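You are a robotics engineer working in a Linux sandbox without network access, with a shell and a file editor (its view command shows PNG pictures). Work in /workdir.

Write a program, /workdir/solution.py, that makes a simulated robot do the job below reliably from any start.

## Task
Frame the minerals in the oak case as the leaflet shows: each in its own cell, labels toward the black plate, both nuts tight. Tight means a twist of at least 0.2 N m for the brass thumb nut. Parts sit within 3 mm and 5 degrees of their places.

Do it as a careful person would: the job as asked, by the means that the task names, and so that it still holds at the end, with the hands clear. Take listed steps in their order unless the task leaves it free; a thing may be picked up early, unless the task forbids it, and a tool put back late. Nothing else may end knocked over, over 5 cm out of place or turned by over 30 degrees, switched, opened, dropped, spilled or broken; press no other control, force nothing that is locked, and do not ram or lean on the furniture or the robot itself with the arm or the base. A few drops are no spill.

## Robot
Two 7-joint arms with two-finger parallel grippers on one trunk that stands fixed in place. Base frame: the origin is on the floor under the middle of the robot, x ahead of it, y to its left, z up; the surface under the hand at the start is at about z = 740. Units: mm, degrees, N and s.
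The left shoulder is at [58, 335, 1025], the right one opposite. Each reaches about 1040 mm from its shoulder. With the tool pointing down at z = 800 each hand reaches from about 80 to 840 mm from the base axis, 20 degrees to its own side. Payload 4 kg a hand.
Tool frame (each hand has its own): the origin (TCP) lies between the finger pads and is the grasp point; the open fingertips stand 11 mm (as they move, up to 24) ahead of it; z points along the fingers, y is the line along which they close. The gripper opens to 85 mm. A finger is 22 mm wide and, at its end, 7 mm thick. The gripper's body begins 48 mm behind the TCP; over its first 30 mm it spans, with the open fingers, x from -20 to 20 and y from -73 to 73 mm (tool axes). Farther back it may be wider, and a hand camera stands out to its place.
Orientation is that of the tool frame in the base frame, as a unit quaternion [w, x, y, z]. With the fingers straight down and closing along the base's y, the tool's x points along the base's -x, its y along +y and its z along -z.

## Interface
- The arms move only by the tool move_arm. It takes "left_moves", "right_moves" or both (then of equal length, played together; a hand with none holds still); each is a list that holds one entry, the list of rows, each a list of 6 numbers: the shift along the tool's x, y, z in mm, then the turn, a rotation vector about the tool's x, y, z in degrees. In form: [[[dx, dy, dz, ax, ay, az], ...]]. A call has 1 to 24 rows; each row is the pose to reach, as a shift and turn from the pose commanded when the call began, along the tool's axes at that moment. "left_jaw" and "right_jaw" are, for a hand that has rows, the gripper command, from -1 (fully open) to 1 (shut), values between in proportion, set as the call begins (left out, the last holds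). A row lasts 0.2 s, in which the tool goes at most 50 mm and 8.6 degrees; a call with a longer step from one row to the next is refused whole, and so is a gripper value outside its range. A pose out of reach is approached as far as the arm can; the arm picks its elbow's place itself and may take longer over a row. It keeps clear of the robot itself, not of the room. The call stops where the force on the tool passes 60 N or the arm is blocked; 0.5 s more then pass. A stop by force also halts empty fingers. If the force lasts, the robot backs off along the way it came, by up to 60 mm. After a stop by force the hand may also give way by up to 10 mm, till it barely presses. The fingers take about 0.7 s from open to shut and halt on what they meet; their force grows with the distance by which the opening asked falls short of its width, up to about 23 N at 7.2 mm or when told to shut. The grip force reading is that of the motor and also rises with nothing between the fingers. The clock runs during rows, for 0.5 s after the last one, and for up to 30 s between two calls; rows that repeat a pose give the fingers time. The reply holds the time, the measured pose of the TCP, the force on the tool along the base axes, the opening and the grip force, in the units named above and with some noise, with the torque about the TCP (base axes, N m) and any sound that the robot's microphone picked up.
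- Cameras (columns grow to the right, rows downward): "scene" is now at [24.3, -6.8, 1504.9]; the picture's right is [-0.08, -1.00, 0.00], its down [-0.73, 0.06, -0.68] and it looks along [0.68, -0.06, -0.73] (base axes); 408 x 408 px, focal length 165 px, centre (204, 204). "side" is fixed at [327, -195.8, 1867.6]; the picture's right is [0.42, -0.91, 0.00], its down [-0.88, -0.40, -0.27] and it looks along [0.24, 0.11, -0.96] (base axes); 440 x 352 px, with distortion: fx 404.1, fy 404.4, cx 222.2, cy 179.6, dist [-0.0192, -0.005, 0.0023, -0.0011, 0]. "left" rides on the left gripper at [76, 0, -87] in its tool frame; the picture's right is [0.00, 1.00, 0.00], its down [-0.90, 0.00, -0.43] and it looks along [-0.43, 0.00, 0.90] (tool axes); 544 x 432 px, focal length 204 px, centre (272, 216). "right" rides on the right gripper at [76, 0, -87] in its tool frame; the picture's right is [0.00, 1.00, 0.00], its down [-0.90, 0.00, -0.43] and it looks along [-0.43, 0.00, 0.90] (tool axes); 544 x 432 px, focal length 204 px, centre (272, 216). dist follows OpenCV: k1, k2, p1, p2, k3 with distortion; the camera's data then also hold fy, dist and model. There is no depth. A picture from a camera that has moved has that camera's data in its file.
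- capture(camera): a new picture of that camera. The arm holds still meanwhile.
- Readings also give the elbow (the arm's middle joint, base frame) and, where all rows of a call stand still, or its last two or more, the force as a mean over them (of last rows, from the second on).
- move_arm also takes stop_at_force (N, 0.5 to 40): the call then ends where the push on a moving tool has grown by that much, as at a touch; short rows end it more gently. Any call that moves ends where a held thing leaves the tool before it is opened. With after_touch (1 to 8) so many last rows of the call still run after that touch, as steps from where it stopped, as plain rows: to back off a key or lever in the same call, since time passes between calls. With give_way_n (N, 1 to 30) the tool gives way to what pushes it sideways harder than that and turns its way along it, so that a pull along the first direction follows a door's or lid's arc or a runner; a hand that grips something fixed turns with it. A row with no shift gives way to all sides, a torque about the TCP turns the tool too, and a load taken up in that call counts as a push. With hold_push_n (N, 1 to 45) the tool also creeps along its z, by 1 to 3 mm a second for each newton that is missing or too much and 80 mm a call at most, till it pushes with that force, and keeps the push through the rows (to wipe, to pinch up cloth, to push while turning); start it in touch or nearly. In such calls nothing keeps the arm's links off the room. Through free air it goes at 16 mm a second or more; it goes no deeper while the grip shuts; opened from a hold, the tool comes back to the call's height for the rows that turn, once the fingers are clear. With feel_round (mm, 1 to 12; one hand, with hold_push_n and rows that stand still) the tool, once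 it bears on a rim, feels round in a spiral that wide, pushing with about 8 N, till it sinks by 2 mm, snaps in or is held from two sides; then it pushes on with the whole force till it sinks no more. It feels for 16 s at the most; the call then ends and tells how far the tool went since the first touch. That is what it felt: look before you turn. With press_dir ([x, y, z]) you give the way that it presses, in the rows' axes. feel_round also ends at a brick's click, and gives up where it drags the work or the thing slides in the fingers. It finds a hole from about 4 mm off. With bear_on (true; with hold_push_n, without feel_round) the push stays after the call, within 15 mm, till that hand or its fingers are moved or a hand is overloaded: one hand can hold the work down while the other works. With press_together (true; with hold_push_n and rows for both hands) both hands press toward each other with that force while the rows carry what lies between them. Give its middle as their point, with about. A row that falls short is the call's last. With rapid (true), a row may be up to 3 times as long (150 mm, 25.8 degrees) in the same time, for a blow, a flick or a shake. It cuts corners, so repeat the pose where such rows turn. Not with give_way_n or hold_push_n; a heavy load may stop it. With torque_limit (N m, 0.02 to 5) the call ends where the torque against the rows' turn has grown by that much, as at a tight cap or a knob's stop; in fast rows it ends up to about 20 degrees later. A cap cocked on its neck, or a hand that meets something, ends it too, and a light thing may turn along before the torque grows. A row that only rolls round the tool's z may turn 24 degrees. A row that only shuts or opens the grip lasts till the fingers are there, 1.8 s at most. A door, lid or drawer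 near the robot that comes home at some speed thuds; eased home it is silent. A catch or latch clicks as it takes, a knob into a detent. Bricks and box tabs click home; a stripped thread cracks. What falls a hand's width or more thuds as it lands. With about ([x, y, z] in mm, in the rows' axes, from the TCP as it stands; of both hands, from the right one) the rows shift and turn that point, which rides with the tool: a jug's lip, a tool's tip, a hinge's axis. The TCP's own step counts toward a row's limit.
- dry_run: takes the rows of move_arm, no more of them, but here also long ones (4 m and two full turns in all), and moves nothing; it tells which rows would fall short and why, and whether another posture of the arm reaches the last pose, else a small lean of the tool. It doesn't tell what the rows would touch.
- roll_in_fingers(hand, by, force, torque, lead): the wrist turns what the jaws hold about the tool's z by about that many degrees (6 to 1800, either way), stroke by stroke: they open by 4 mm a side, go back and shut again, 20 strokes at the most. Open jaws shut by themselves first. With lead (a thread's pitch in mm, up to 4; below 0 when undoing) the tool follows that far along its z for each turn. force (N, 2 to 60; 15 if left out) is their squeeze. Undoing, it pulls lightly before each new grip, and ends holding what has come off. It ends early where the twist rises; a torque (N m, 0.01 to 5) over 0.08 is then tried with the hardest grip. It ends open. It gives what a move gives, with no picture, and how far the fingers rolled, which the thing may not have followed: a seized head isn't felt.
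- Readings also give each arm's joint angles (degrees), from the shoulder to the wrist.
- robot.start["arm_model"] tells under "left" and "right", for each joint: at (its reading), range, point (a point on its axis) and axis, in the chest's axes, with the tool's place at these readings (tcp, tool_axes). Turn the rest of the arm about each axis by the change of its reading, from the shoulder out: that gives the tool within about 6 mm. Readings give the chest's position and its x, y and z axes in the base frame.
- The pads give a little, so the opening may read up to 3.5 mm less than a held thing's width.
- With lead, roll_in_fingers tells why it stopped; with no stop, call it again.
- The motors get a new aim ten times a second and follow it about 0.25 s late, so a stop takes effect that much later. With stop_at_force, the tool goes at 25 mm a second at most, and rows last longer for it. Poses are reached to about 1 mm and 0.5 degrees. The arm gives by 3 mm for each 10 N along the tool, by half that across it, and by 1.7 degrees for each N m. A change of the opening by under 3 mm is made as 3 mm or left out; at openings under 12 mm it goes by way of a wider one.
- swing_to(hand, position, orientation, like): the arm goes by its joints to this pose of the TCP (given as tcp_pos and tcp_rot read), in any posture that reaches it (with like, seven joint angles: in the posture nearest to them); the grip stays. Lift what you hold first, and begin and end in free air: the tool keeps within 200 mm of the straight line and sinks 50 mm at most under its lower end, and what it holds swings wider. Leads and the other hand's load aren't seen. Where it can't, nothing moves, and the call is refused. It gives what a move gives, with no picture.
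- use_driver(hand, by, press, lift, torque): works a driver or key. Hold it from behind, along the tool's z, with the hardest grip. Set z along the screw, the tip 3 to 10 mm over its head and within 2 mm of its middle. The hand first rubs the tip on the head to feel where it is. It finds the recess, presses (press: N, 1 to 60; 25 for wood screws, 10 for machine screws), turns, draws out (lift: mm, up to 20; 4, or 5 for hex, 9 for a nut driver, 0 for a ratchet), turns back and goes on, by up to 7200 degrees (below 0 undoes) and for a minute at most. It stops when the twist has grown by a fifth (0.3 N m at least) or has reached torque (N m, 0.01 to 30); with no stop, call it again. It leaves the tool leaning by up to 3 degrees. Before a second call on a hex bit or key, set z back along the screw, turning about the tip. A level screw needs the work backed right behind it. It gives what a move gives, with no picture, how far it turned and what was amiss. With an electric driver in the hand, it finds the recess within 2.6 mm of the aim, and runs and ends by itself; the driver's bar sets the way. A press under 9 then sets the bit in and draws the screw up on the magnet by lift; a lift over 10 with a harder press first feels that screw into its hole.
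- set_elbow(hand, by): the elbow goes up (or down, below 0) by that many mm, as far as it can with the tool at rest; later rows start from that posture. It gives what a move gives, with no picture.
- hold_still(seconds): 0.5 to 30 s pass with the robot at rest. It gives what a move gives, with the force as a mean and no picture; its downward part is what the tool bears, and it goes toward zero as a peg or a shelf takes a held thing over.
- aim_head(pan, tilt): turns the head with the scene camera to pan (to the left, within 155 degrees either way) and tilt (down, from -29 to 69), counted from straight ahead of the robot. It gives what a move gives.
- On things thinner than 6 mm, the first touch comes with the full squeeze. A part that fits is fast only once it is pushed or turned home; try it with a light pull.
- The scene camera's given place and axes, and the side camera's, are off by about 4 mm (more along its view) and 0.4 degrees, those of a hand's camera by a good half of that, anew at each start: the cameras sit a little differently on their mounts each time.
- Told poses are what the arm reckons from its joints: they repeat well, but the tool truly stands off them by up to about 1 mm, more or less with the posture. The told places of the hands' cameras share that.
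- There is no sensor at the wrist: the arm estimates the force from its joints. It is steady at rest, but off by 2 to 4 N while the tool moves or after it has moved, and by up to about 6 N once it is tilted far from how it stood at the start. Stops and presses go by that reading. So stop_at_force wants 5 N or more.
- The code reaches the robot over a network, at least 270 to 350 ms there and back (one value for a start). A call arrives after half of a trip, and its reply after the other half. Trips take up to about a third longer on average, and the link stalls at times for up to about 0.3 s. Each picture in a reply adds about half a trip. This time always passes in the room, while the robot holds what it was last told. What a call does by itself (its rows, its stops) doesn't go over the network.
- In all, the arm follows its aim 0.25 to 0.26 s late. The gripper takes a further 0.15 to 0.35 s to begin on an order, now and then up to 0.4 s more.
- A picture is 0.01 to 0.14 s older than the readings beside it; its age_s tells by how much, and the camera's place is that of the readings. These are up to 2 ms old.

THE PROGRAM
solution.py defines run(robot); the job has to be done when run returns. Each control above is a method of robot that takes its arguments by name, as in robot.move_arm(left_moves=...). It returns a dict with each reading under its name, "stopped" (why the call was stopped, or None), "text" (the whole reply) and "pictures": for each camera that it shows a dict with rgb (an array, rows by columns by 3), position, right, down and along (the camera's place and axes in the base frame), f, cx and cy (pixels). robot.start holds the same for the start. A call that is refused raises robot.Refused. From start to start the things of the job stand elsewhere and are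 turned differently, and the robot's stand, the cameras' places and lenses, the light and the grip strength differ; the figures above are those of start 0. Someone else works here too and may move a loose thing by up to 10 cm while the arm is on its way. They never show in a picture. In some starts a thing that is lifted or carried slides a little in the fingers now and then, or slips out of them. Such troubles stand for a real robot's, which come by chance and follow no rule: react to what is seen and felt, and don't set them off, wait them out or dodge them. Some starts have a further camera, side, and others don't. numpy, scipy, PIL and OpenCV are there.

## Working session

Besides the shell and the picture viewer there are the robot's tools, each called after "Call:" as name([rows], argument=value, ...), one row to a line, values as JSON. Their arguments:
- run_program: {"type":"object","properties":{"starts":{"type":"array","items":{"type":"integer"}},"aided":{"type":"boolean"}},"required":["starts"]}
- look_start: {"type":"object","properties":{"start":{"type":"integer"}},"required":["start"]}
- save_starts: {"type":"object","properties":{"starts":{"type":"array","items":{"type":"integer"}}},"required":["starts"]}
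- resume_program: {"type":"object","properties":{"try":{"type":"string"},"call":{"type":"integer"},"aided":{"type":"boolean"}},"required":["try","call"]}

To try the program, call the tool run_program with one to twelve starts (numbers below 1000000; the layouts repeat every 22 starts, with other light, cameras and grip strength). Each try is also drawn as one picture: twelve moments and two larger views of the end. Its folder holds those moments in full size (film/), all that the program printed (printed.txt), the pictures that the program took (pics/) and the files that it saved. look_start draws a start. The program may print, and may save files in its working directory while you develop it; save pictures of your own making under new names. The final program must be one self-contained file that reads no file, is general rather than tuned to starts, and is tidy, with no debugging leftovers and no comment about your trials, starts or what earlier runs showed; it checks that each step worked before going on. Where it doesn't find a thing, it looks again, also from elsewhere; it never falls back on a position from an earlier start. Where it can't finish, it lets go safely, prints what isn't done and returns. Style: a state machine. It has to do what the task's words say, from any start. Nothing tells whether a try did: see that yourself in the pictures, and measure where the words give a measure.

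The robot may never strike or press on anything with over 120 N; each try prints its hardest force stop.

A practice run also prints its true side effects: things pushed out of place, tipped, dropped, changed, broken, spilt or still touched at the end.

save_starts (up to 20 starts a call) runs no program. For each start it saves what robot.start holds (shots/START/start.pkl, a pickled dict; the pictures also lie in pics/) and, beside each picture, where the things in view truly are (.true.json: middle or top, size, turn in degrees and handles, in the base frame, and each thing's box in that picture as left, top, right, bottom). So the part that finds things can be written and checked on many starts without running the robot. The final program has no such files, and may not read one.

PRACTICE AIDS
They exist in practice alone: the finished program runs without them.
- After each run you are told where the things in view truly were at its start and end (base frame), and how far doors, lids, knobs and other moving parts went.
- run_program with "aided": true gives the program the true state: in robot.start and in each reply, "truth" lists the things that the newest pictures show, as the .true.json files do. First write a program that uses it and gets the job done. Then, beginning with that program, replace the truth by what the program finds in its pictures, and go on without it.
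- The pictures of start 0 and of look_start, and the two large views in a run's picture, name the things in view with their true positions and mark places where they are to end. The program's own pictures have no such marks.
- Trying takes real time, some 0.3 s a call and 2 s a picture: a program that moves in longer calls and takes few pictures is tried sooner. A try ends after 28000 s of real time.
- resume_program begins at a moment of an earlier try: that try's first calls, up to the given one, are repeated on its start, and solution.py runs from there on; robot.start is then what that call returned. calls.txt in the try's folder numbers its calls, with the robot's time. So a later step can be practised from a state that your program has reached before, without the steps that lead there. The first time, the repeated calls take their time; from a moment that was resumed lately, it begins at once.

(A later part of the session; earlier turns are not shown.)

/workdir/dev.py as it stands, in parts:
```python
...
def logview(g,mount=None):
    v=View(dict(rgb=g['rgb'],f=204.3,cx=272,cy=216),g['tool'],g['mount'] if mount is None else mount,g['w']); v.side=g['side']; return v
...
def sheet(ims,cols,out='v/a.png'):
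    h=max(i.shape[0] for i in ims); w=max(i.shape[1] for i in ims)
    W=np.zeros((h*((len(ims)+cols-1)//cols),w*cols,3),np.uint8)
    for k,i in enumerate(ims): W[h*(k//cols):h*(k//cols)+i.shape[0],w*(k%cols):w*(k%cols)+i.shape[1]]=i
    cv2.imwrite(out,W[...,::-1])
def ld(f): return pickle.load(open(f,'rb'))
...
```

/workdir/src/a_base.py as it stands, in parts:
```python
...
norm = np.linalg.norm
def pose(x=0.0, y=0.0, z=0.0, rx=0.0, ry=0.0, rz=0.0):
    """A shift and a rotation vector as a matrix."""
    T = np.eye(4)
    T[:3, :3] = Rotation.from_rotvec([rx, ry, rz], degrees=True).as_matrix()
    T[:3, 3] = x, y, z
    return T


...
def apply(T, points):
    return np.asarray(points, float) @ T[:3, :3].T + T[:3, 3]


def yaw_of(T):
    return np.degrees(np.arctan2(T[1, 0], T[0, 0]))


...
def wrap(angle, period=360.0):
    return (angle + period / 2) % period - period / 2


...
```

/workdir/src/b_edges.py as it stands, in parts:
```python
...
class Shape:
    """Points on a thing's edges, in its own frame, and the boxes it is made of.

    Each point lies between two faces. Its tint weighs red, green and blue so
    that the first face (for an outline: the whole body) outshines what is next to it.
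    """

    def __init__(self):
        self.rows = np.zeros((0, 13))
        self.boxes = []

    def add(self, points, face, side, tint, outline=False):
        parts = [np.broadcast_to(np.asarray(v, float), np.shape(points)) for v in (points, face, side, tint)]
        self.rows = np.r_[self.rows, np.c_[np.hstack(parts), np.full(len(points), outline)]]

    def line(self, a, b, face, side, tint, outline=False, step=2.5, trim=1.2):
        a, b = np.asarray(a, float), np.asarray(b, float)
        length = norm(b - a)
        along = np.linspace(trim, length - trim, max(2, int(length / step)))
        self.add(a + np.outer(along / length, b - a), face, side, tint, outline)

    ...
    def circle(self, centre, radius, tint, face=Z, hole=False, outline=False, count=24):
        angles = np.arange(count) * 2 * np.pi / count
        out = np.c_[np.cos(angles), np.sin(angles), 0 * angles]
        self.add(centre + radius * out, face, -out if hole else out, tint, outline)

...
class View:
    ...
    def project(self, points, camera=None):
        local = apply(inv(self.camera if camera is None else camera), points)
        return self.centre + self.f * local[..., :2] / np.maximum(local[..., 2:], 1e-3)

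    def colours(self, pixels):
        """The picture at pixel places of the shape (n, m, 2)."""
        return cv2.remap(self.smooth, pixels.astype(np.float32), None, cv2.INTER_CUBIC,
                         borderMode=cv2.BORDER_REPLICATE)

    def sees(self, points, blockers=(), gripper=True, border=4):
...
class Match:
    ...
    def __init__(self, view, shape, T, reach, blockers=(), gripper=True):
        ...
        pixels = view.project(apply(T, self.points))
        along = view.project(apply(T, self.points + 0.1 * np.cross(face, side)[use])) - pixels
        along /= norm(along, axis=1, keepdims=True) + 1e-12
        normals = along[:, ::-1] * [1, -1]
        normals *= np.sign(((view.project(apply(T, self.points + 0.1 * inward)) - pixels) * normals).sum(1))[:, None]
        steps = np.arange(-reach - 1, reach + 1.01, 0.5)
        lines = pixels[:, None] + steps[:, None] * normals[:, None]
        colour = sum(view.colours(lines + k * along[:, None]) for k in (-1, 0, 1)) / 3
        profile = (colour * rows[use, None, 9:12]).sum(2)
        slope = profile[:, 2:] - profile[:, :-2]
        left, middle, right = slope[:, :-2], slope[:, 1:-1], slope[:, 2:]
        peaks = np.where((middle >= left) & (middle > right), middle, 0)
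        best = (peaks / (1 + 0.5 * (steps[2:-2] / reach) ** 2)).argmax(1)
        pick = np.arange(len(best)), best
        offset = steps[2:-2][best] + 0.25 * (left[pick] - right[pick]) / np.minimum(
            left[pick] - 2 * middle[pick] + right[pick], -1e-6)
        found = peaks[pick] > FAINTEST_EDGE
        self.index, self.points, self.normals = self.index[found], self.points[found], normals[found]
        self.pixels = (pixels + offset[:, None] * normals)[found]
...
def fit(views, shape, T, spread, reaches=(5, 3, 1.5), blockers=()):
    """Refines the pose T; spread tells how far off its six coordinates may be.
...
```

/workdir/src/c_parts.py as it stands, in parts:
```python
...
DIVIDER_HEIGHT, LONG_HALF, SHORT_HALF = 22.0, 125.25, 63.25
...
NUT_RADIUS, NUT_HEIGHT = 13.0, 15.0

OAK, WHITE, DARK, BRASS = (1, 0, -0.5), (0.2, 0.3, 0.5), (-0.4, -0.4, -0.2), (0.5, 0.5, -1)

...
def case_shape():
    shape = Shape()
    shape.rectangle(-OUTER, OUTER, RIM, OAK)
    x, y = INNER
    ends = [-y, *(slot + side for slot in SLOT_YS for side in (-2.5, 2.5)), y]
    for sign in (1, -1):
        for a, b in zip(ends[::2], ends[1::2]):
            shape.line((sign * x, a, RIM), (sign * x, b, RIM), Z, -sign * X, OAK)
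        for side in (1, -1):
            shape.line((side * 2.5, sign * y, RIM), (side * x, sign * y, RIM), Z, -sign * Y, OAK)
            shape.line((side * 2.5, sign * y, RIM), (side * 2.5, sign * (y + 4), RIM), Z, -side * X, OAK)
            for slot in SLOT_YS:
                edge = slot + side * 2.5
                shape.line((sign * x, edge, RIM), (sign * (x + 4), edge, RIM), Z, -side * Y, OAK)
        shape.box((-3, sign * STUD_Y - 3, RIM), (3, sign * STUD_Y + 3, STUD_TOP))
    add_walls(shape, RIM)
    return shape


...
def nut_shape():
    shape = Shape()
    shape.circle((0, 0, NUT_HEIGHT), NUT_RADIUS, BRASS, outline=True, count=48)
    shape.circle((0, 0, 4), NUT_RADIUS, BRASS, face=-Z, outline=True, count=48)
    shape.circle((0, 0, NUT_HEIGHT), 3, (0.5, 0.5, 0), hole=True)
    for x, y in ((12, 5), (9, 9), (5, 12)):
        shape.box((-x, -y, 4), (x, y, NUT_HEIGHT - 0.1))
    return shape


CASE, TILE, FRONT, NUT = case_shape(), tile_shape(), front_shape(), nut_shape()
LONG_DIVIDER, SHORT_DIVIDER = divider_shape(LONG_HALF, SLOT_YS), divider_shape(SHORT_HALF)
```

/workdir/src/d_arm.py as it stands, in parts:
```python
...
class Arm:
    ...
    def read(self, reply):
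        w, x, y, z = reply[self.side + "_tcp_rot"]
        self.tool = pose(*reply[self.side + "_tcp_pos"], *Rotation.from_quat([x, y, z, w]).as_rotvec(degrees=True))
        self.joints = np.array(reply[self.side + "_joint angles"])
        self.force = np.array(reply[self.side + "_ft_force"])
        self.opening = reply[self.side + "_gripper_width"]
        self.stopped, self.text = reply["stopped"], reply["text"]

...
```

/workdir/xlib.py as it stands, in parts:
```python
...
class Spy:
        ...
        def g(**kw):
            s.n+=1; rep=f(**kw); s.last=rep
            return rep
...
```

Call:
run_program(starts=[112,118,123,128,110,120,131,119], aided=true)

```text
start 112: the program ran to its end; ended at 127 s after 44 calls; force stops 0; side effects: none; picture: runs/027_start112/film.png
truly, at the start (base frame, mm): oak specimen case middle [641.0, 111.0, 784.0], turned -81.0 degrees; long divider middle [764.0, 131.0, 760.0], turned -81.0 degrees; short divider middle [793.0, 297.0, 760.0], turned -81.0 degrees; short divider middle [818.0, 139.0, 760.0], turned -81.0 degrees; short divider middle [843.0, -19.0, 760.0], turned -81.0 degrees; amethyst specimen middle [601.0, 511.0, 767.0], turned -78.0 degrees; pyrite specimen middle [541.0, 323.0, 766.0], turned -85.0 degrees; malachite specimen middle [701.0, 438.0, 766.0], turned -79.0 degrees; rose quartz specimen middle [514.0, 497.0, 767.0], turned -76.0 degrees; jasper specimen middle [628.0, 337.0, 766.0], turned -83.0 degrees; lapis specimen middle [715.0, 351.0, 766.0], turned -77.0 degrees; calcite specimen middle [527.0, 410.0, 767.0], turned -86.0 degrees; obsidian specimen middle [614.0, 424.0, 767.0], turned -80.0 degrees; glazed oak front middle [754.0, -220.0, 756.0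], turned 9.0 degrees; brass thumb nut middle [640.0, -107.0, 756.0], turned -81.0 degrees; brass thumb nut middle [714.0, -95.0, 756.0], turned -81.0 degrees
truly, at the end (base frame, mm): oak specimen case middle [641.0, 111.0, 784.0], turned -81.0 degrees; long divider middle [764.0, 131.0, 760.0], turned -81.0 degrees; short divider middle [793.0, 297.0, 760.0], turned -81.0 degrees; short divider middle [818.0, 139.0, 760.0], turned -81.0 degrees; short divider middle [843.0, -19.0, 760.0], turned -81.0 degrees; amethyst specimen middle [601.0, 511.0, 767.0], turned -78.0 degrees; pyrite specimen middle [541.0, 323.0, 766.0], turned -85.0 degrees; malachite specimen middle [701.0, 438.0, 766.0], turned -79.0 degrees; rose quartz specimen middle [514.0, 497.0, 767.0], turned -76.0 degrees; jasper specimen middle [628.0, 337.0, 766.0], turned -83.0 degrees; lapis specimen middle [715.0, 351.0, 766.0], turned -77.0 degrees; calcite specimen middle [527.0, 410.0, 767.0], turned -86.0 degrees; obsidian specimen middle [614.0, 424.0, 767.0], turned -80.0 degrees; glazed oak front middle [754.0, -220.0, 756.0], turned 9.0 degrees; brass thumb nut middle [640.0, -107.0, 756.0], turned -81.0 degrees; brass thumb nut middle [714.0, -95.0, 756.0], turned -81.0 degrees
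cal [640.71 110.7  748.99   0.     0.     8.74] [ 1.85  0.8   3.73  0.12 -0.15 -0.02] 0.9947188567878223
cal [640.72 110.74 747.96   0.     0.     8.83] [-2.95  0.85 -1.72  0.02 -0.22  0.14] 0.9947996329152646

start 118: the program ran to its end; ended at 131 s after 44 calls; force stops 0; side effects: none; picture: runs/027_start118/film.png
truly, at the start (base frame, mm): oak specimen case middle [603.0, -32.0, 784.0], turned -103.0 degrees; long divider middle [725.0, -60.0, 760.0], turned -103.0 degrees; short divider middle [815.0, 83.0, 760.0], turned -103.0 degrees; short divider middle [778.0, -73.0, 760.0], turned -103.0 degrees; short divider middle [742.0, -229.0, 760.0], turned -103.0 degrees; amethyst specimen middle [717.0, 353.0, 767.0], turned -100.0 degrees; pyrite specimen middle [591.0, 202.0, 766.0], turned -107.0 degrees; malachite specimen middle [782.0, 248.0, 766.0], turned -101.0 degrees; rose quartz specimen middle [631.0, 373.0, 767.0], turned -98.0 degrees; jasper specimen middle [677.0, 182.0, 766.0], turned -105.0 degrees; lapis specimen middle [762.0, 162.0, 766.0], turned -99.0 degrees; calcite specimen middle [611.0, 288.0, 767.0], turned -108.0 degrees; obsidian specimen middle [697.0, 268.0, 767.0], turned -102.0 degrees; glazed oak front middle [583.0, -381.0, 756.0], turned -13.0 degrees; brass thumb nut middle [520.0, -233.0, 756.0], turned -103.0 degrees; brass thumb nut middle [593.0, -250.0, 756.0], turned -103.0 degrees
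truly, at the end (base frame, mm): oak specimen case middle [603.0, -32.0, 784.0], turned -103.0 degrees; long divider middle [725.0, -60.0, 760.0], turned -103.0 degrees; short divider middle [815.0, 83.0, 760.0], turned -103.0 degrees; short divider middle [778.0, -73.0, 760.0], turned -103.0 degrees; short divider middle [742.0, -229.0, 760.0], turned -103.0 degrees; amethyst specimen middle [717.0, 353.0, 767.0], turned -100.0 degrees; pyrite specimen middle [591.0, 202.0, 766.0], turned -107.0 degrees; malachite specimen middle [782.0, 248.0, 766.0], turned -101.0 degrees; rose quartz specimen middle [631.0, 373.0, 767.0], turned -98.0 degrees; jasper specimen middle [677.0, 182.0, 766.0], turned -105.0 degrees; lapis specimen middle [762.0, 162.0, 766.0], turned -99.0 degrees; calcite specimen middle [611.0, 288.0, 767.0], turned -108.0 degrees; obsidian specimen middle [697.0, 268.0, 767.0], turned -102.0 degrees; glazed oak front middle [583.0, -381.0, 756.0], turned -13.0 degrees; brass thumb nut middle [520.0, -233.0, 756.0], turned -103.0 degrees; brass thumb nut middle [593.0, -250.0, 756.0], turned -103.0 degrees
cal [603.62 -31.85 748.57   0.     0.   -13.14] [-1.93 -1.09  0.4   0.17 -0.05  0.03] 0.9884603704828424
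cal [602.92 -31.71 748.69   0.     0.   -13.22] [ 1.61 -0.5   2.06  0.08 -0.   -0.04] 0.9845774213448488

start 123: the program ran to its end; ended at 129 s after 44 calls; force stops 0; side effects: none; picture: runs/027_start123/film.png
truly, at the start (base frame, mm): oak specimen case middle [593.0, -171.0, 784.0], turned -95.0 degrees; long divider middle [717.0, -182.0, 760.0], turned -95.0 degrees; short divider middle [785.0, -27.0, 760.0], turned -95.0 degrees; short divider middle [772.0, -186.0, 760.0], turned -95.0 degrees; short divider middle [759.0, -346.0, 760.0], turned -95.0 degrees; amethyst specimen middle [649.0, 226.0, 767.0], turned -92.0 degrees; pyrite specimen middle [547.0, 58.0, 766.0], turned -99.0 degrees; malachite specimen middle [729.0, 131.0, 766.0], turned -93.0 degrees; rose quartz specimen middle [561.0, 234.0, 767.0], turned -90.0 degrees; jasper specimen middle [634.0, 51.0, 766.0], turned -97.0 degrees; lapis specimen middle [722.0, 44.0, 766.0], turned -91.0 degrees; calcite specimen middle [554.0, 146.0, 767.0], turned -100.0 degrees; obsidian specimen middle [642.0, 139.0, 767.0], turned -94.0 degrees; glazed oak front middle [624.0, -520.0, 756.0], turned -5.0 degrees; brass thumb nut middle [540.0, -383.0, 756.0], turned -95.0 degrees; brass thumb nut middle [615.0, -389.0, 756.0], turned -95.0 degrees
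truly, at the end (base frame, mm): oak specimen case middle [593.0, -171.0, 784.0], turned -95.0 degrees; long divider middle [717.0, -182.0, 760.0], turned -95.0 degrees; short divider middle [785.0, -27.0, 760.0], turned -95.0 degrees; short divider middle [772.0, -186.0, 760.0], turned -95.0 degrees; short divider middle [759.0, -346.0, 760.0], turned -95.0 degrees; amethyst specimen middle [649.0, 226.0, 767.0], turned -92.0 degrees; pyrite specimen middle [547.0, 58.0, 766.0], turned -99.0 degrees; malachite specimen middle [729.0, 131.0, 766.0], turned -93.0 degrees; rose quartz specimen middle [561.0, 234.0, 767.0], turned -90.0 degrees; jasper specimen middle [634.0, 51.0, 766.0], turned -97.0 degrees; lapis specimen middle [722.0, 44.0, 766.0], turned -91.0 degrees; calcite specimen middle [554.0, 146.0, 767.0], turned -100.0 degrees; obsidian specimen middle [642.0, 139.0, 767.0], turned -94.0 degrees; glazed oak front middle [624.0, -520.0, 756.0], turned -5.0 degrees; brass thumb nut middle [540.0, -383.0, 756.0], turned -95.0 degrees; brass thumb nut middle [615.0, -389.0, 756.0], turned -95.0 degrees
cal [ 591.99 -171.11  749.08    0.      0.     -4.64] [-2.61 -0.27 -4.57  0.13  0.13 -0.15] 0.9877600979192166
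cal [ 593.22 -171.27  748.59    0.      0.     -4.72] [-1.21  1.07 -3.08 -0.09  0.04  0.24] 0.9767156862745098

start 128: the program ran to its end; ended at 131 s after 44 calls; force stops 0; side effects: none; picture: runs/027_start128/film.png
truly, at the start (base frame, mm): oak specimen case middle [530.0, -116.0, 784.0], turned -100.0 degrees; long divider middle [653.0, -138.0, 760.0], turned -100.0 degrees; short divider middle [735.0, 11.0, 760.0], turned -100.0 degrees; short divider middle [708.0, -147.0, 760.0], turned -100.0 degrees; short divider middle [680.0, -305.0, 760.0], turned -100.0 degrees; amethyst specimen middle [622.0, 275.0, 767.0], turned -97.0 degrees; pyrite specimen middle [505.0, 117.0, 766.0], turned -104.0 degrees; malachite specimen middle [693.0, 173.0, 766.0], turned -98.0 degrees; rose quartz specimen middle [535.0, 290.0, 767.0], turned -95.0 degrees; jasper specimen middle [592.0, 102.0, 766.0], turned -102.0 degrees; lapis specimen middle [678.0, 87.0, 766.0], turned -96.0 degrees; calcite specimen middle [520.0, 203.0, 767.0], turned -105.0 degrees; obsidian specimen middle [607.0, 188.0, 767.0], turned -99.0 degrees; glazed oak front middle [530.0, -466.0, 756.0], turned -10.0 degrees; brass thumb nut middle [459.0, -322.0, 756.0], turned -100.0 degrees; brass thumb nut middle [533.0, -335.0, 756.0], turned -100.0 degrees
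truly, at the end (base frame, mm): oak specimen case middle [530.0, -116.0, 784.0], turned -100.0 degrees; long divider middle [653.0, -138.0, 760.0], turned -100.0 degrees; short divider middle [735.0, 11.0, 760.0], turned -100.0 degrees; short divider middle [708.0, -147.0, 760.0], turned -100.0 degrees; short divider middle [680.0, -305.0, 760.0], turned -100.0 degrees; amethyst specimen middle [622.0, 275.0, 767.0], turned -97.0 degrees; pyrite specimen middle [505.0, 117.0, 766.0], turned -104.0 degrees; malachite specimen middle [693.0, 173.0, 766.0], turned -98.0 degrees; rose quartz specimen middle [535.0, 290.0, 767.0], turned -95.0 degrees; jasper specimen middle [592.0, 102.0, 766.0], turned -102.0 degrees; lapis specimen middle [678.0, 87.0, 766.0], turned -96.0 degrees; calcite specimen middle [520.0, 203.0, 767.0], turned -105.0 degrees; obsidian specimen middle [607.0, 188.0, 767.0], turned -99.0 degrees; glazed oak front middle [530.0, -466.0, 756.0], turned -10.0 degrees; brass thumb nut middle [459.0, -322.0, 756.0], turned -100.0 degrees; brass thumb nut middle [533.0, -335.0, 756.0], turned -100.0 degrees
cal [ 530.38 -116.25  749.51    0.      0.     -9.87] [-2.77 -2.95 -1.76 -0.07  0.18 -0.09] 0.9948531637904935
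cal [ 530.53 -116.09  749.81    0.      0.     -9.98] [ 0.31 -1.62  2.11  0.13  0.18 -0.24] 0.9936150805716023

start 110: the program ran to its end; ended at 128 s after 44 calls; force stops 0; side effects: none; picture: runs/027_start110/film.png
truly, at the start (base frame, mm): oak specimen case middle [563.0, -104.0, 784.0], turned -89.0 degrees; long divider middle [688.0, -102.0, 760.0], turned -89.0 degrees; short divider middle [741.0, 58.0, 760.0], turned -89.0 degrees; short divider middle [743.0, -102.0, 760.0], turned -89.0 degrees; short divider middle [746.0, -262.0, 760.0], turned -89.0 degrees; amethyst specimen middle [580.0, 297.0, 767.0], turned -86.0 degrees; pyrite specimen middle [495.0, 120.0, 766.0], turned -93.0 degrees; malachite specimen middle [670.0, 210.0, 766.0], turned -87.0 degrees; rose quartz specimen middle [492.0, 296.0, 767.0], turned -84.0 degrees; jasper specimen middle [583.0, 121.0, 766.0], turned -91.0 degrees; lapis specimen middle [671.0, 122.0, 766.0], turned -85.0 degrees; calcite specimen middle [494.0, 208.0, 767.0], turned -94.0 degrees; obsidian specimen middle [582.0, 209.0, 767.0], turned -88.0 degrees; glazed oak front middle [629.0, -448.0, 756.0], turned 1.0 degrees; brass thumb nut middle [532.0, -320.0, 756.0], turned -89.0 degrees; brass thumb nut middle [607.0, -319.0, 756.0], turned -89.0 degrees
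truly, at the end (base frame, mm): oak specimen case middle [563.0, -104.0, 784.0], turned -89.0 degrees; long divider middle [688.0, -102.0, 760.0], turned -89.0 degrees; short divider middle [741.0, 58.0, 760.0], turned -89.0 degrees; short divider middle [743.0, -102.0, 760.0], turned -89.0 degrees; short divider middle [746.0, -262.0, 760.0], turned -89.0 degrees; amethyst specimen middle [580.0, 297.0, 767.0], turned -86.0 degrees; pyrite specimen middle [495.0, 120.0, 766.0], turned -93.0 degrees; malachite specimen middle [670.0, 210.0, 766.0], turned -87.0 degrees; rose quartz specimen middle [492.0, 296.0, 767.0], turned -84.0 degrees; jasper specimen middle [583.0, 121.0, 766.0], turned -91.0 degrees; lapis specimen middle [671.0, 122.0, 766.0], turned -85.0 degrees; calcite specimen middle [494.0, 208.0, 767.0], turned -94.0 degrees; obsidian specimen middle [582.0, 209.0, 767.0], turned -88.0 degrees; glazed oak front middle [629.0, -448.0, 756.0], turned 1.0 degrees; brass thumb nut middle [532.0, -320.0, 756.0], turned -89.0 degrees; brass thumb nut middle [607.0, -319.0, 756.0], turned -89.0 degrees
cal [ 563.38 -104.83  748.85    0.      0.      0.75] [ 0.99 -0.24  0.56 -0.14  0.16  0.1 ] 0.9818069688559975
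cal [ 562.97 -104.89  748.47    0.      0.      0.88] [ 1.13 -2.12 -2.99 -0.03  0.14  0.02] 0.8578772301179317

start 120: the program ran to its end; ended at 129 s after 44 calls; force stops 0; side effects: none; picture: runs/027_start120/film.png
truly, at the start (base frame, mm): oak specimen case middle [580.0, 38.0, 784.0], turned -83.0 degrees; long divider middle [704.0, 54.0, 760.0], turned -83.0 degrees; short divider middle [738.0, 220.0, 760.0], turned -83.0 degrees; short divider middle [758.0, 61.0, 760.0], turned -83.0 degrees; short divider middle [779.0, -98.0, 760.0], turned -83.0 degrees; amethyst specimen middle [551.0, 439.0, 767.0], turned -80.0 degrees; pyrite specimen middle [487.0, 253.0, 766.0], turned -87.0 degrees; malachite specimen middle [650.0, 363.0, 766.0], turned -81.0 degrees; rose quartz specimen middle [464.0, 427.0, 767.0], turned -78.0 degrees; jasper specimen middle [574.0, 264.0, 766.0], turned -85.0 degrees; lapis specimen middle [661.0, 275.0, 766.0], turned -79.0 degrees; calcite specimen middle [475.0, 340.0, 767.0], turned -88.0 degrees; obsidian specimen middle [563.0, 351.0, 767.0], turned -82.0 degrees; glazed oak front middle [684.0, -297.0, 756.0], turned 7.0 degrees; brass thumb nut middle [573.0, -180.0, 756.0], turned -83.0 degrees; brass thumb nut middle [647.0, -170.0, 756.0], turned -83.0 degrees
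truly, at the end (base frame, mm): oak specimen case middle [580.0, 38.0, 784.0], turned -83.0 degrees; long divider middle [704.0, 54.0, 760.0], turned -83.0 degrees; short divider middle [738.0, 220.0, 760.0], turned -83.0 degrees; short divider middle [758.0, 61.0, 760.0], turned -83.0 degrees; short divider middle [779.0, -98.0, 760.0], turned -83.0 degrees; amethyst specimen middle [551.0, 439.0, 767.0], turned -80.0 degrees; pyrite specimen middle [487.0, 253.0, 766.0], turned -87.0 degrees; malachite specimen middle [650.0, 363.0, 766.0], turned -81.0 degrees; rose quartz specimen middle [464.0, 427.0, 767.0], turned -78.0 degrees; jasper specimen middle [574.0, 264.0, 766.0], turned -85.0 degrees; lapis specimen middle [661.0, 275.0, 766.0], turned -79.0 degrees; calcite specimen middle [475.0, 340.0, 767.0], turned -88.0 degrees; obsidian specimen middle [563.0, 351.0, 767.0], turned -82.0 degrees; glazed oak front middle [684.0, -297.0, 756.0], turned 7.0 degrees; brass thumb nut middle [573.0, -180.0, 756.0], turned -83.0 degrees; brass thumb nut middle [647.0, -170.0, 756.0], turned -83.0 degrees
cal [579.56  37.61 748.37   0.     0.     7.37] [ 2.79 -0.67  0.94 -0.18  0.19  0.09] 0.9950341402855369
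cal [579.95  37.68 748.92   0.     0.     7.29] [-0.87  0.87 -3.52  0.06 -0.04 -0.01] 0.9975467647960748

start 131: the program ran to its end; ended at 128 s after 44 calls; force stops 0; side effects: none; picture: runs/027_start131/film.png
truly, at the start (base frame, mm): oak specimen case middle [591.0, -118.0, 784.0], turned -95.0 degrees; long divider middle [715.0, -129.0, 760.0], turned -95.0 degrees; short divider middle [784.0, 26.0, 760.0], turned -95.0 degrees; short divider middle [770.0, -134.0, 760.0], turned -95.0 degrees; short divider middle [756.0, -293.0, 760.0], turned -95.0 degrees; amethyst specimen middle [649.0, 280.0, 767.0], turned -92.0 degrees; pyrite specimen middle [546.0, 112.0, 766.0], turned -99.0 degrees; malachite specimen middle [729.0, 184.0, 766.0], turned -93.0 degrees; rose quartz specimen middle [562.0, 288.0, 767.0], turned -90.0 degrees; jasper specimen middle [634.0, 104.0, 766.0], turned -97.0 degrees; lapis specimen middle [721.0, 97.0, 766.0], turned -91.0 degrees; calcite specimen middle [554.0, 200.0, 767.0], turned -100.0 degrees; obsidian specimen middle [642.0, 192.0, 767.0], turned -94.0 degrees; glazed oak front middle [620.0, -467.0, 756.0], turned -5.0 degrees; brass thumb nut middle [537.0, -329.0, 756.0], turned -95.0 degrees; brass thumb nut middle [611.0, -335.0, 756.0], turned -95.0 degrees
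truly, at the end (base frame, mm): oak specimen case middle [591.0, -118.0, 784.0], turned -95.0 degrees; long divider middle [715.0, -129.0, 760.0], turned -95.0 degrees; short divider middle [784.0, 26.0, 760.0], turned -95.0 degrees; short divider middle [770.0, -134.0, 760.0], turned -95.0 degrees; short divider middle [756.0, -293.0, 760.0], turned -95.0 degrees; amethyst specimen middle [649.0, 280.0, 767.0], turned -92.0 degrees; pyrite specimen middle [546.0, 112.0, 766.0], turned -99.0 degrees; malachite specimen middle [729.0, 184.0, 766.0], turned -93.0 degrees; rose quartz specimen middle [562.0, 288.0, 767.0], turned -90.0 degrees; jasper specimen middle [634.0, 104.0, 766.0], turned -97.0 degrees; lapis specimen middle [721.0, 97.0, 766.0], turned -91.0 degrees; calcite specimen middle [554.0, 200.0, 767.0], turned -100.0 degrees; obsidian specimen middle [642.0, 192.0, 767.0], turned -94.0 degrees; glazed oak front middle [620.0, -467.0, 756.0], turned -5.0 degrees; brass thumb nut middle [537.0, -329.0, 756.0], turned -95.0 degrees; brass thumb nut middle [611.0, -335.0, 756.0], turned -95.0 degrees
cal [ 590.8  -117.08  749.38    0.      0.     -5.05] [ 0.8  -2.62 -0.43  0.08  0.08 -0.12] 0.9981690570643882
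cal [ 590.91 -118.11  749.02    0.      0.     -5.23] [-1.41  0.54  1.56 -0.07  0.03  0.13] 0.9950875038378876

start 119: the program ran to its end; ended at 131 s after 44 calls; force stops 0; side effects: none; picture: runs/027_start119/film.png
truly, at the start (base frame, mm): oak specimen case middle [606.0, -47.0, 784.0], turned -92.0 degrees; long divider middle [731.0, -51.0, 760.0], turned -92.0 degrees; short divider middle [790.0, 107.0, 760.0], turned -92.0 degrees; short divider middle [786.0, -53.0, 760.0], turned -92.0 degrees; short divider middle [781.0, -213.0, 760.0], turned -92.0 degrees; amethyst specimen middle [641.0, 353.0, 767.0], turned -89.0 degrees; pyrite specimen middle [547.0, 179.0, 766.0], turned -96.0 degrees; malachite specimen middle [726.0, 262.0, 766.0], turned -90.0 degrees; rose quartz specimen middle [553.0, 355.0, 767.0], turned -87.0 degrees; jasper specimen middle [635.0, 177.0, 766.0], turned -94.0 degrees; lapis specimen middle [723.0, 174.0, 766.0], turned -88.0 degrees; calcite specimen middle [550.0, 267.0, 767.0], turned -97.0 degrees; obsidian specimen middle [638.0, 265.0, 767.0], turned -91.0 degrees; glazed oak front middle [655.0, -394.0, 756.0], turned -2.0 degrees; brass thumb nut middle [564.0, -261.0, 756.0], turned -92.0 degrees; brass thumb nut middle [639.0, -264.0, 756.0], turned -92.0 degrees
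truly, at the end (base frame, mm): oak specimen case middle [606.0, -47.0, 784.0], turned -92.0 degrees; long divider middle [731.0, -51.0, 760.0], turned -92.0 degrees; short divider middle [790.0, 107.0, 760.0], turned -92.0 degrees; short divider middle [786.0, -53.0, 760.0], turned -92.0 degrees; short divider middle [781.0, -213.0, 760.0], turned -92.0 degrees; amethyst specimen middle [641.0, 353.0, 767.0], turned -89.0 degrees; pyrite specimen middle [547.0, 179.0, 766.0], turned -96.0 degrees; malachite specimen middle [726.0, 262.0, 766.0], turned -90.0 degrees; rose quartz specimen middle [553.0, 355.0, 767.0], turned -87.0 degrees; jasper specimen middle [635.0, 177.0, 766.0], turned -94.0 degrees; lapis specimen middle [723.0, 174.0, 766.0], turned -88.0 degrees; calcite specimen middle [550.0, 267.0, 767.0], turned -97.0 degrees; obsidian specimen middle [638.0, 265.0, 767.0], turned -91.0 degrees; glazed oak front middle [655.0, -394.0, 756.0], turned -2.0 degrees; brass thumb nut middle [564.0, -261.0, 756.0], turned -92.0 degrees; brass thumb nut middle [639.0, -264.0, 756.0], turned -92.0 degrees
cal [605.35 -47.37 748.68   0.     0.    -1.56] [-1.27 -1.6  -3.46  0.14  0.12  0.04] 0.9918552036199095
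cal [604.61 -47.18 749.7    0.     0.    -1.79] [-1.61 -1.6  -3.74 -0.09  0.12 -0.01] 0.9787814489239164
```

```bash
cd /workdir; python3 -c "
exec(open('dev.py').read())
L=ld('runs/027_start110/log.pkl')
ims=[g['rgb'] for g in L if g['tag']=='look']
sheet(ims,4)
"
```

```text
(no output)
```

View /workdir/v/a.png

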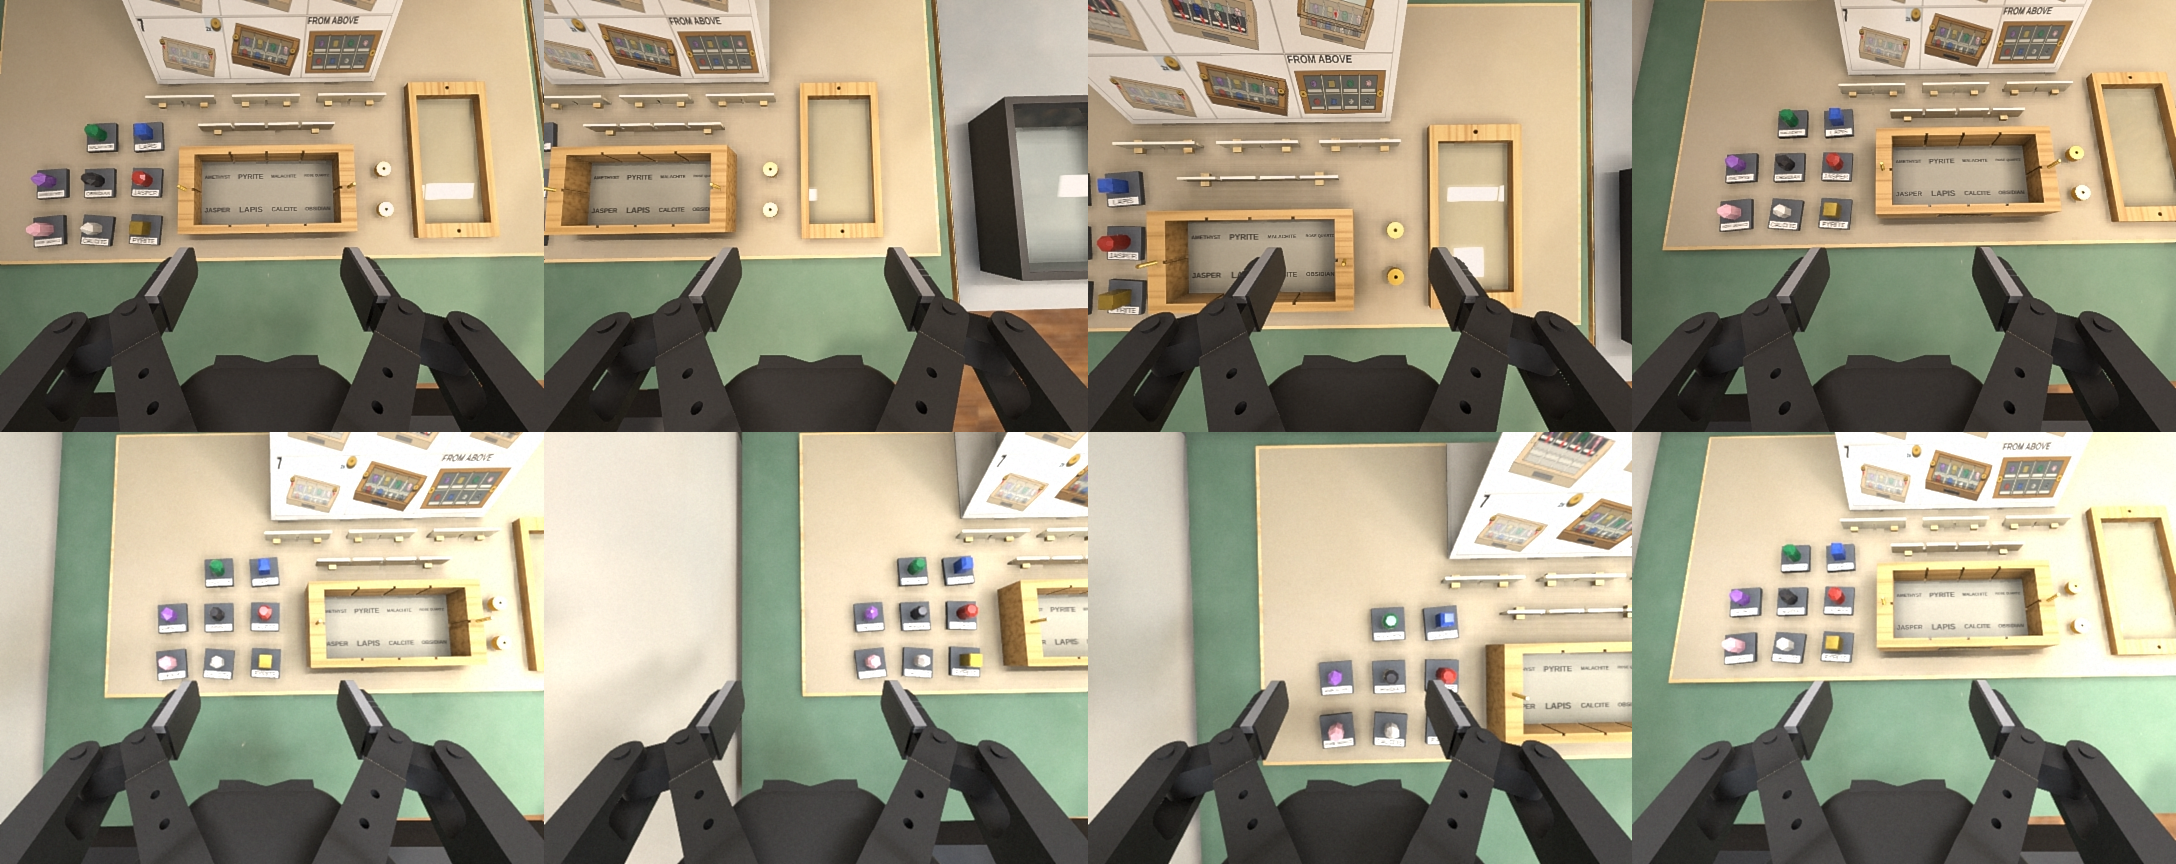

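```bash
cd /workdir; cat > src/e_find.py <<'E'
# ----------------------------------------------------------------------------
# Searching the bench
# ----------------------------------------------------------------------------

BENCH = ((300.0, -800.0), (1000.0, 700.0))
CELL = 2.0


def edge_map(views, z, tint, area):
    """The edges at height z seen from above: per cell a direction, of length up to 1, toward the brighter side."""
    (x0, y0), (x1, y1) = area
    grid = np.stack(np.meshgrid(np.arange(x0, x1, CELL), np.arange(y0, y1, CELL), z), -1)[:, :, 0]
    total, weights = 0, 0
    for view in views:
        level = (view.colours(view.project(grid)) @ np.float32(tint))
        slope = np.dstack([cv2.Sobel(level, -1, 1, 0), cv2.Sobel(level, -1, 0, 1)]) / 8
        coarse = grid[::4, ::4]
        seen = view.sees(coarse.reshape(-1, 3)).reshape(coarse.shape[:2])
        weight = seen * (300 / norm(coarse - view.camera[:3, 3], axis=2)) ** 3
        weight = cv2.resize(weight.astype(np.float32), level.shape[::-1])[..., None]
        total = total + weight * slope / np.hypot(norm(slope, axis=2, keepdims=True), 3)
        weights = weights + weight
    return total / (weights + 0.05)


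def guesses(views, shape, board, period, count, area=BENCH):
    """The level poses at which the shape's upper edges suit the views best."""
    rows = shape.rows[shape.rows[:, 5] > 0]
    points, tint = rows[:, :3], rows[0, 9:12]
    bright = -rows[:, 6:9] * np.sign(rows[:, 9:12] @ tint)[:, None]
    edges = edge_map(views, board + points[0, 2], tint, area)
    radius = norm(points[:, :2], axis=1).max()
    half = int(radius / CELL) + 2
    yaws = np.linspace(0, period, int(np.radians(period) * radius / 3) + 1, endpoint=False)
    best, best_yaw = np.zeros((2, *edges.shape[:2]), np.float32)
    for yaw in yaws:
        kernel = np.zeros((2 * half + 1, 2 * half + 1, 2), np.float32)
        cells = np.rint(apply(pose(rz=yaw), points) / CELL).astype(int) + half
        np.add.at(kernel, (cells[:, 1], cells[:, 0]), apply(pose(rz=yaw), bright)[:, :2] / len(points))
        score = sum(cv2.filter2D(edges[..., k], -1, kernel[..., k], borderType=cv2.BORDER_CONSTANT) for k in (0, 1))
        best_yaw[score > best] = yaw
        best = np.maximum(best, score)
    poses = []
    for _ in range(count):
        row, column = np.unravel_index(best.argmax(), best.shape)
        poses.append((best[row, column], pose(*(area[0] + CELL * np.array([column, row])), board, rz=best_yaw[row, column])))
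        cv2.circle(best, (int(column), int(row)), int(max(radius / 3, 20) / CELL), 0, -1)
    return poses


E
cat > tfind.py <<'E'
exec(open('dev.py').read())
import time,sys
def sets():
    for d in sorted(glob.glob('runs/027_*')):
        L=ld(d+'/log.pkl'); T=L[-1]['truth']; V=[logview(g) for g in L if g['tag']=='look']
        yield d[-3:],V,T
KINDS=[('oak spec',CASE,180,1),('glazed',FRONT,180,1),('long',LONG_DIVIDER,180,1),('short',SHORT_DIVIDER,180,3),('specimen',TILE,360,8),('brass',NUT,1,2)]
def tr(T,n): return [pose(t['centre'][0],t['centre'][1],749,rz=t['yaw']+90) for t in T if n in t['name'] and (n!='specimen' or 'oak' not in t['name'])]
if __name__=='__main__':
  for s,V,T in sets():
    V=[V[i] for i in (0,1,4,5)]; print(s)
    for n,shape,per,cnt in KINDS:
        t0=time.time(); G=guesses(V,shape,749,per,cnt+4); t1=time.time(); out=[]
        for sc,P in G:
            Q,sh=fit(V,shape,P,(3,3,0,0,0,3*(per>1)),(3,1.5))
            ok=any(norm(Q[:2,3]-U[:2,3])<3 and (per==1 or abs(wrap(yaw_of(Q)-yaw_of(U),per))<3) for U in tr(T,n))
            out.append(f"{'*' if ok else ''}{sc*100:.0f}/{sh*100:.0f}")
        print('  ',n[:5],*out,f'{t1-t0:.1f}s {time.time()-t1:.1f}s')
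E
python3 tfind.py
```

```text
110
   oak s *93/96 52/53 49/57 44/43 40/23 3.6s 0.1s
   glaze *91/97 55/65 52/51 51/56 48/46 3.7s 0.1s
   long 86/89 85/71 *84/86 84/71 81/71 2.9s 0.1s
   short *93/78 *91/86 91/96 91/80 91/75 91/96 91/75 1.9s 0.1s
   speci *70/90 *68/95 *66/79 *65/80 *64/83 *63/94 *61/86 *61/85 60/45 56/32 56/41 54/40 1.6s 0.1s
   brass 67/33 63/49 60/56 58/20 57/27 54/51 0.2s 0.0s
112
   oak s *92/86 52/47 49/44 44/31 40/36 3.4s 0.1s
   glaze *91/91 55/59 49/58 42/39 39/40 3.3s 0.1s
   long *76/78 74/53 74/58 74/54 73/96 2.9s 0.1s
   short 83/98 82/98 81/98 81/98 *80/72 80/98 79/61 1.9s 0.1s
   speci *64/83 *60/82 *59/91 *57/98 *54/83 *53/98 *53/97 *51/84 51/33 50/33 47/29 45/27 1.6s 0.1s
   brass *92/54 *91/62 72/45 63/37 62/37 58/38 0.2s 0.1s
118
   oak s *93/93 50/50 48/50 40/37 38/44 3.4s 0.1s
   glaze *92/92 50/54 50/62 43/47 41/19 3.4s 0.1s
   long *80/74 70/61 69/64 66/61 63/55 2.9s 0.1s
   short *89/75 *89/69 *88/76 87/68 85/77 85/70 84/69 1.9s 0.1s
   speci *60/82 *57/85 *56/96 *55/90 *53/95 53/74 *50/96 46/70 43/34 42/51 42/35 41/37 1.6s 0.1s
   brass *91/65 67/56 66/43 60/21 59/44 52/29 0.2s 0.0s
119
   oak s *93/96 51/54 48/56 47/32 43/46 3.4s 0.1s
   glaze *88/84 57/53 50/50 44/39 43/36 3.4s 0.1s
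   long *87/94 83/62 83/74 83/68 82/62 2.9s 0.1s
   short 89/94 89/79 89/84 88/89 87/61 87/99 *87/91 2.0s 0.1s
   speci *73/81 *68/78 *64/88 *64/81 *63/90 *63/94 *59/87 *58/79 54/28 54/30 50/27 50/34 1.6s 0.1s
   brass *93/70 *92/72 75/60 64/37 61/43 60/39 0.2s 0.0s
120
   oak s *93/100 50/58 49/56 41/29 39/48 3.4s 0.1s
   glaze *92/96 58/61 51/55 48/31 44/42 3.4s 0.1s
   long *88/100 78/61 77/60 75/85 75/88 2.9s 0.1s
   short *91/99 *90/100 *89/100 87/98 87/97 86/83 85/96 1.9s 0.1s
   speci *66/80 *58/94 *56/90 *54/82 *54/97 *54/89 *53/99 *52/91 51/37 51/38 49/30 49/37 1.6s 0.1s
   brass *94/74 *93/69 74/58 70/49 63/41 60/49 0.2s 0.0s
123
   oak s *92/86 55/52 47/44 44/43 43/42 3.4s 0.1s
   glaze *89/90 57/59 48/51 43/37 42/39 3.4s 0.1s
   long 85/79 84/79 82/80 82/82 81/84 2.9s 0.1s
   short 91/91 91/92 91/90 91/89 91/88 90/90 90/89 1.9s 0.1s
   speci *70/89 *63/90 *60/91 *59/90 *57/82 *57/74 *56/77 *55/76 53/37 53/36 52/38 51/38 1.6s 0.1s
   brass 67/44 64/42 63/53 52/38 52/38 51/21 0.2s 0.0s
128
   oak s *92/100 53/58 47/58 42/51 39/46 3.4s 0.1s
   glaze *90/97 53/56 47/68 42/27 40/28 3.4s 0.1s
   long *92/100 78/95 78/85 78/88 77/96 2.9s 0.1s
   short *91/100 *91/100 *89/100 86/98 86/99 85/97 84/97 1.9s 0.1s
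   speci *64/78 *63/94 *63/87 *62/81 *61/96 *59/98 *58/97 *57/82 49/40 46/29 45/35 43/40 1.6s 0.1s
   brass *93/75 71/61 70/44 59/38 57/30 57/40 0.2s 0.0s
131
   oak s *93/99 53/54 48/58 44/45 40/45 3.4s 0.1s
   glaze *90/98 56/61 51/53 44/32 43/34 3.4s 0.1s
   long *89/97 79/69 78/64 78/94 78/94 2.9s 0.1s
   short *91/99 *89/97 *89/90 88/86 88/78 88/98 87/89 2.0s 0.1s
   speci *73/83 *66/86 *66/84 *65/82 *64/80 *62/90 *62/89 *58/88 52/35 52/29 49/30 49/25 1.6s 0.1s
   brass *72/66 69/57 65/42 63/56 61/39 56/39 0.2s 0.0s
```

```bash
cd /workdir; python3 - <<'E'
s=open('src/b_edges.py').read()
s=s.replace('''    Each point lies between two faces. Its tint weighs red, green and blue so
    that the first face (for an outline: the whole body) outshines what is next to it.
    """
''','''    Each point lies between two faces. Its tint weighs red, green and blue so
    that the first face (for an outline: the whole body) outshines what is next to it;
    with a tint of zero any change of colour counts. Past the ends of a thin thing
    lie blank points, where its edges must not go on.
    """
''')
s=s.replace('''        self.boxes = []

    def add''','''        self.blanks = np.zeros((0, 13))
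        self.boxes = []

    def add''')
s=s.replace('''        profile = (colour * rows[use, None, 9:12]).sum(2)
        slope = profile[:, 2:] - profile[:, :-2]
''','''        change, tints = colour[:, 2:] - colour[:, :-2], rows[use, None, 9:12]
        slope = np.where(tints.any(2), (change * tints).sum(2), 0.6 * norm(change, axis=2))
''')
open('src/b_edges.py','w').write(s)
s=open('src/c_parts.py').read()
s=s.replace("OAK, WHITE, DARK, BRASS = (1, 0, -0.5), (0.2, 0.3, 0.5), (-0.4, -0.4, -0.2), (0.5, 0.5, -1)","OAK, WHITE, DARK, ANY = (1, 0, -0.5), (0.2, 0.3, 0.5), (-0.4, -0.4, -0.2), (0, 0, 0)")
s=s.replace('''    shape.circle((0, 0, NUT_HEIGHT), NUT_RADIUS, BRASS, outline=True, count=48)
    shape.circle((0, 0, 4), NUT_RADIUS, BRASS, face=-Z, outline=True, count=48)
    shape.circle((0, 0, NUT_HEIGHT), 3, (0.5, 0.5, 0), hole=True)
''','''    shape.circle((0, 0, NUT_HEIGHT), 3, (0.5, 0.5, 0), hole=True)
    shape.circle((0, 0, NUT_HEIGHT), NUT_RADIUS, ANY, count=48)
''')
s=s.replace('''    shape = Shape()
    ends = [-half, *(notch''','''    shape, beyond = Shape(), Shape()
    for end, side in itertools.product((1, -1), (1, -1)):
        beyond.line((2 * side, end * (half + 4), DIVIDER_HEIGHT), (2 * side, end * (half + 26), DIVIDER_HEIGHT),
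                    Z, side * X, WHITE)
    shape.blanks = beyond.rows
    ends = [-half, *(notch''')
open('src/c_parts.py','w').write(s)
s=open('src/e_find.py').read()
s=s.replace('''    rows = shape.rows[shape.rows[:, 5] > 0]
    points, tint = rows[:, :3], rows[0, 9:12]
    bright = -rows[:, 6:9] * np.sign(rows[:, 9:12] @ tint)[:, None]
''','''    upper = shape.rows[(shape.rows[:, 5] > 0) & shape.rows[:, 9:12].any(1)]
    rows = np.r_[upper, shape.blanks]
    weights = np.r_[np.full(len(upper), 1 / len(upper)), np.full(len(shape.blanks), -0.6 / max(1, len(shape.blanks)))]
    points, tint = rows[:, :3], rows[0, 9:12]
    bright = -rows[:, 6:9] * (weights * np.sign(rows[:, 9:12] @ tint))[:, None]
''').replace("bright)[:, :2] / len(points))","bright)[:, :2])")
open('src/e_find.py','w').write(s)
s=open('tfind.py').read()
s=s.replace("KINDS=[","KINDS0=[").replace("def tr(","KINDS=[KINDS0[int(i)] for i in sys.argv[1:]] or KINDS0\ndef tr(").replace("cnt+4","cnt+(4 if per>1 else 10)").replace("print(s)","print(s,end='')")
open('tfind.py','w').write(s)
E
python3 tfind.py 2 3 5
```

```text
110   long 92/88 *90/86 79/80 77/68 76/68 6.0s 0.1s
   short *98/86 *97/78 83/87 *83/76 82/98 81/98 80/100 1.6s 0.1s
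   brass *91/94 90/68 *90/98 82/66 78/44 74/45 74/44 73/39 73/38 73/40 71/47 70/42 0.2s 0.1s
112   long 68/94 *67/77 66/56 64/46 63/41 6.6s 0.1s
   short *85/72 *78/70 75/43 *74/78 73/50 73/49 72/48 1.6s 0.1s
   brass *88/82 *87/94 86/58 77/50 74/33 69/36 69/45 69/47 68/42 68/40 68/33 67/50 0.2s 0.1s
118   long *78/75 60/85 59/54 56/44 53/63 5.9s 0.1s
   short *85/75 *81/69 *79/75 68/70 66/68 66/69 65/75 1.6s 0.1s
   brass *89/89 *88/88 84/65 82/55 78/52 77/30 75/55 73/39 72/34 70/31 70/44 69/50 0.2s 0.1s
119   long *85/94 74/75 72/49 72/74 69/82 7.0s 0.1s
   short *92/88 *90/91 80/97 77/90 77/91 76/82 75/50 1.6s 0.1s
   brass *90/94 *88/100 85/61 81/55 75/36 71/36 67/62 67/49 66/47 66/47 65/52 65/48 0.2s 0.1s
120   long *86/100 73/51 72/52 68/49 66/28 6.8s 0.1s
   short *91/100 *90/100 *90/99 80/65 78/71 77/96 75/60 1.6s 0.1s
   brass *92/100 91/68 *89/100 84/66 77/41 73/50 73/33 73/44 72/37 71/45 70/49 69/39 0.2s 0.1s
123   long 79/84 76/81 *74/81 74/82 73/84 6.9s 0.1s
   short 95/84 *95/83 93/82 *92/83 91/81 90/88 90/56 1.6s 0.1s
   brass 88/72 *87/94 *85/97 80/64 80/53 73/47 70/45 70/39 70/44 68/44 68/47 68/45 0.2s 0.1s
128   long *91/100 81/72 72/35 70/96 69/70 5.9s 0.1s
   short *97/100 *97/100 *97/100 81/72 79/96 77/80 76/98 1.6s 0.1s
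   brass *92/99 88/76 *87/100 86/71 79/50 77/40 74/51 73/58 72/53 71/40 70/55 69/53 0.2s 0.1s
131   long *90/97 73/50 72/47 68/69 68/56 6.9s 0.1s
   short *88/90 87/46 86/48 86/89 84/54 *83/97 83/52 1.6s 0.1s
   brass *89/95 88/67 *87/94 86/69 78/65 78/43 78/44 76/50 74/39 72/38 71/46 70/47 0.2s 0.1s
```

```bash
cd /workdir; cat > t.py <<'E'
import sys; sys.argv=sys.argv[:1]
exec(open('tfind.py').read().split("if __name__")[0])
ims=[]
for s,V,T in sets():
    if s not in('110','123','112','119'): continue
    V=[V[i] for i in (0,1,4,5)]
    E=edge_map(V,771,np.array(WHITE),BENCH)
    im=np.dstack([128+120*E[...,0],128+120*E[...,0],128+120*E[...,1]]).astype(np.uint8).copy()
    for k,(sc,P) in enumerate(guesses(V,SHORT_DIVIDER,749,180,7)):
        c=((P[:2,3]-BENCH[0])/CELL).astype(int); cv2.circle(im,tuple(map(int,c)),6,(255,0,0),1)
    ims.append(cv2.resize(np.rot90(im,1)[:,::-1],None,fx=1.3,fy=1.3))
sheet(ims,2)
E
python3 t.py
```

```text
(no output)
```

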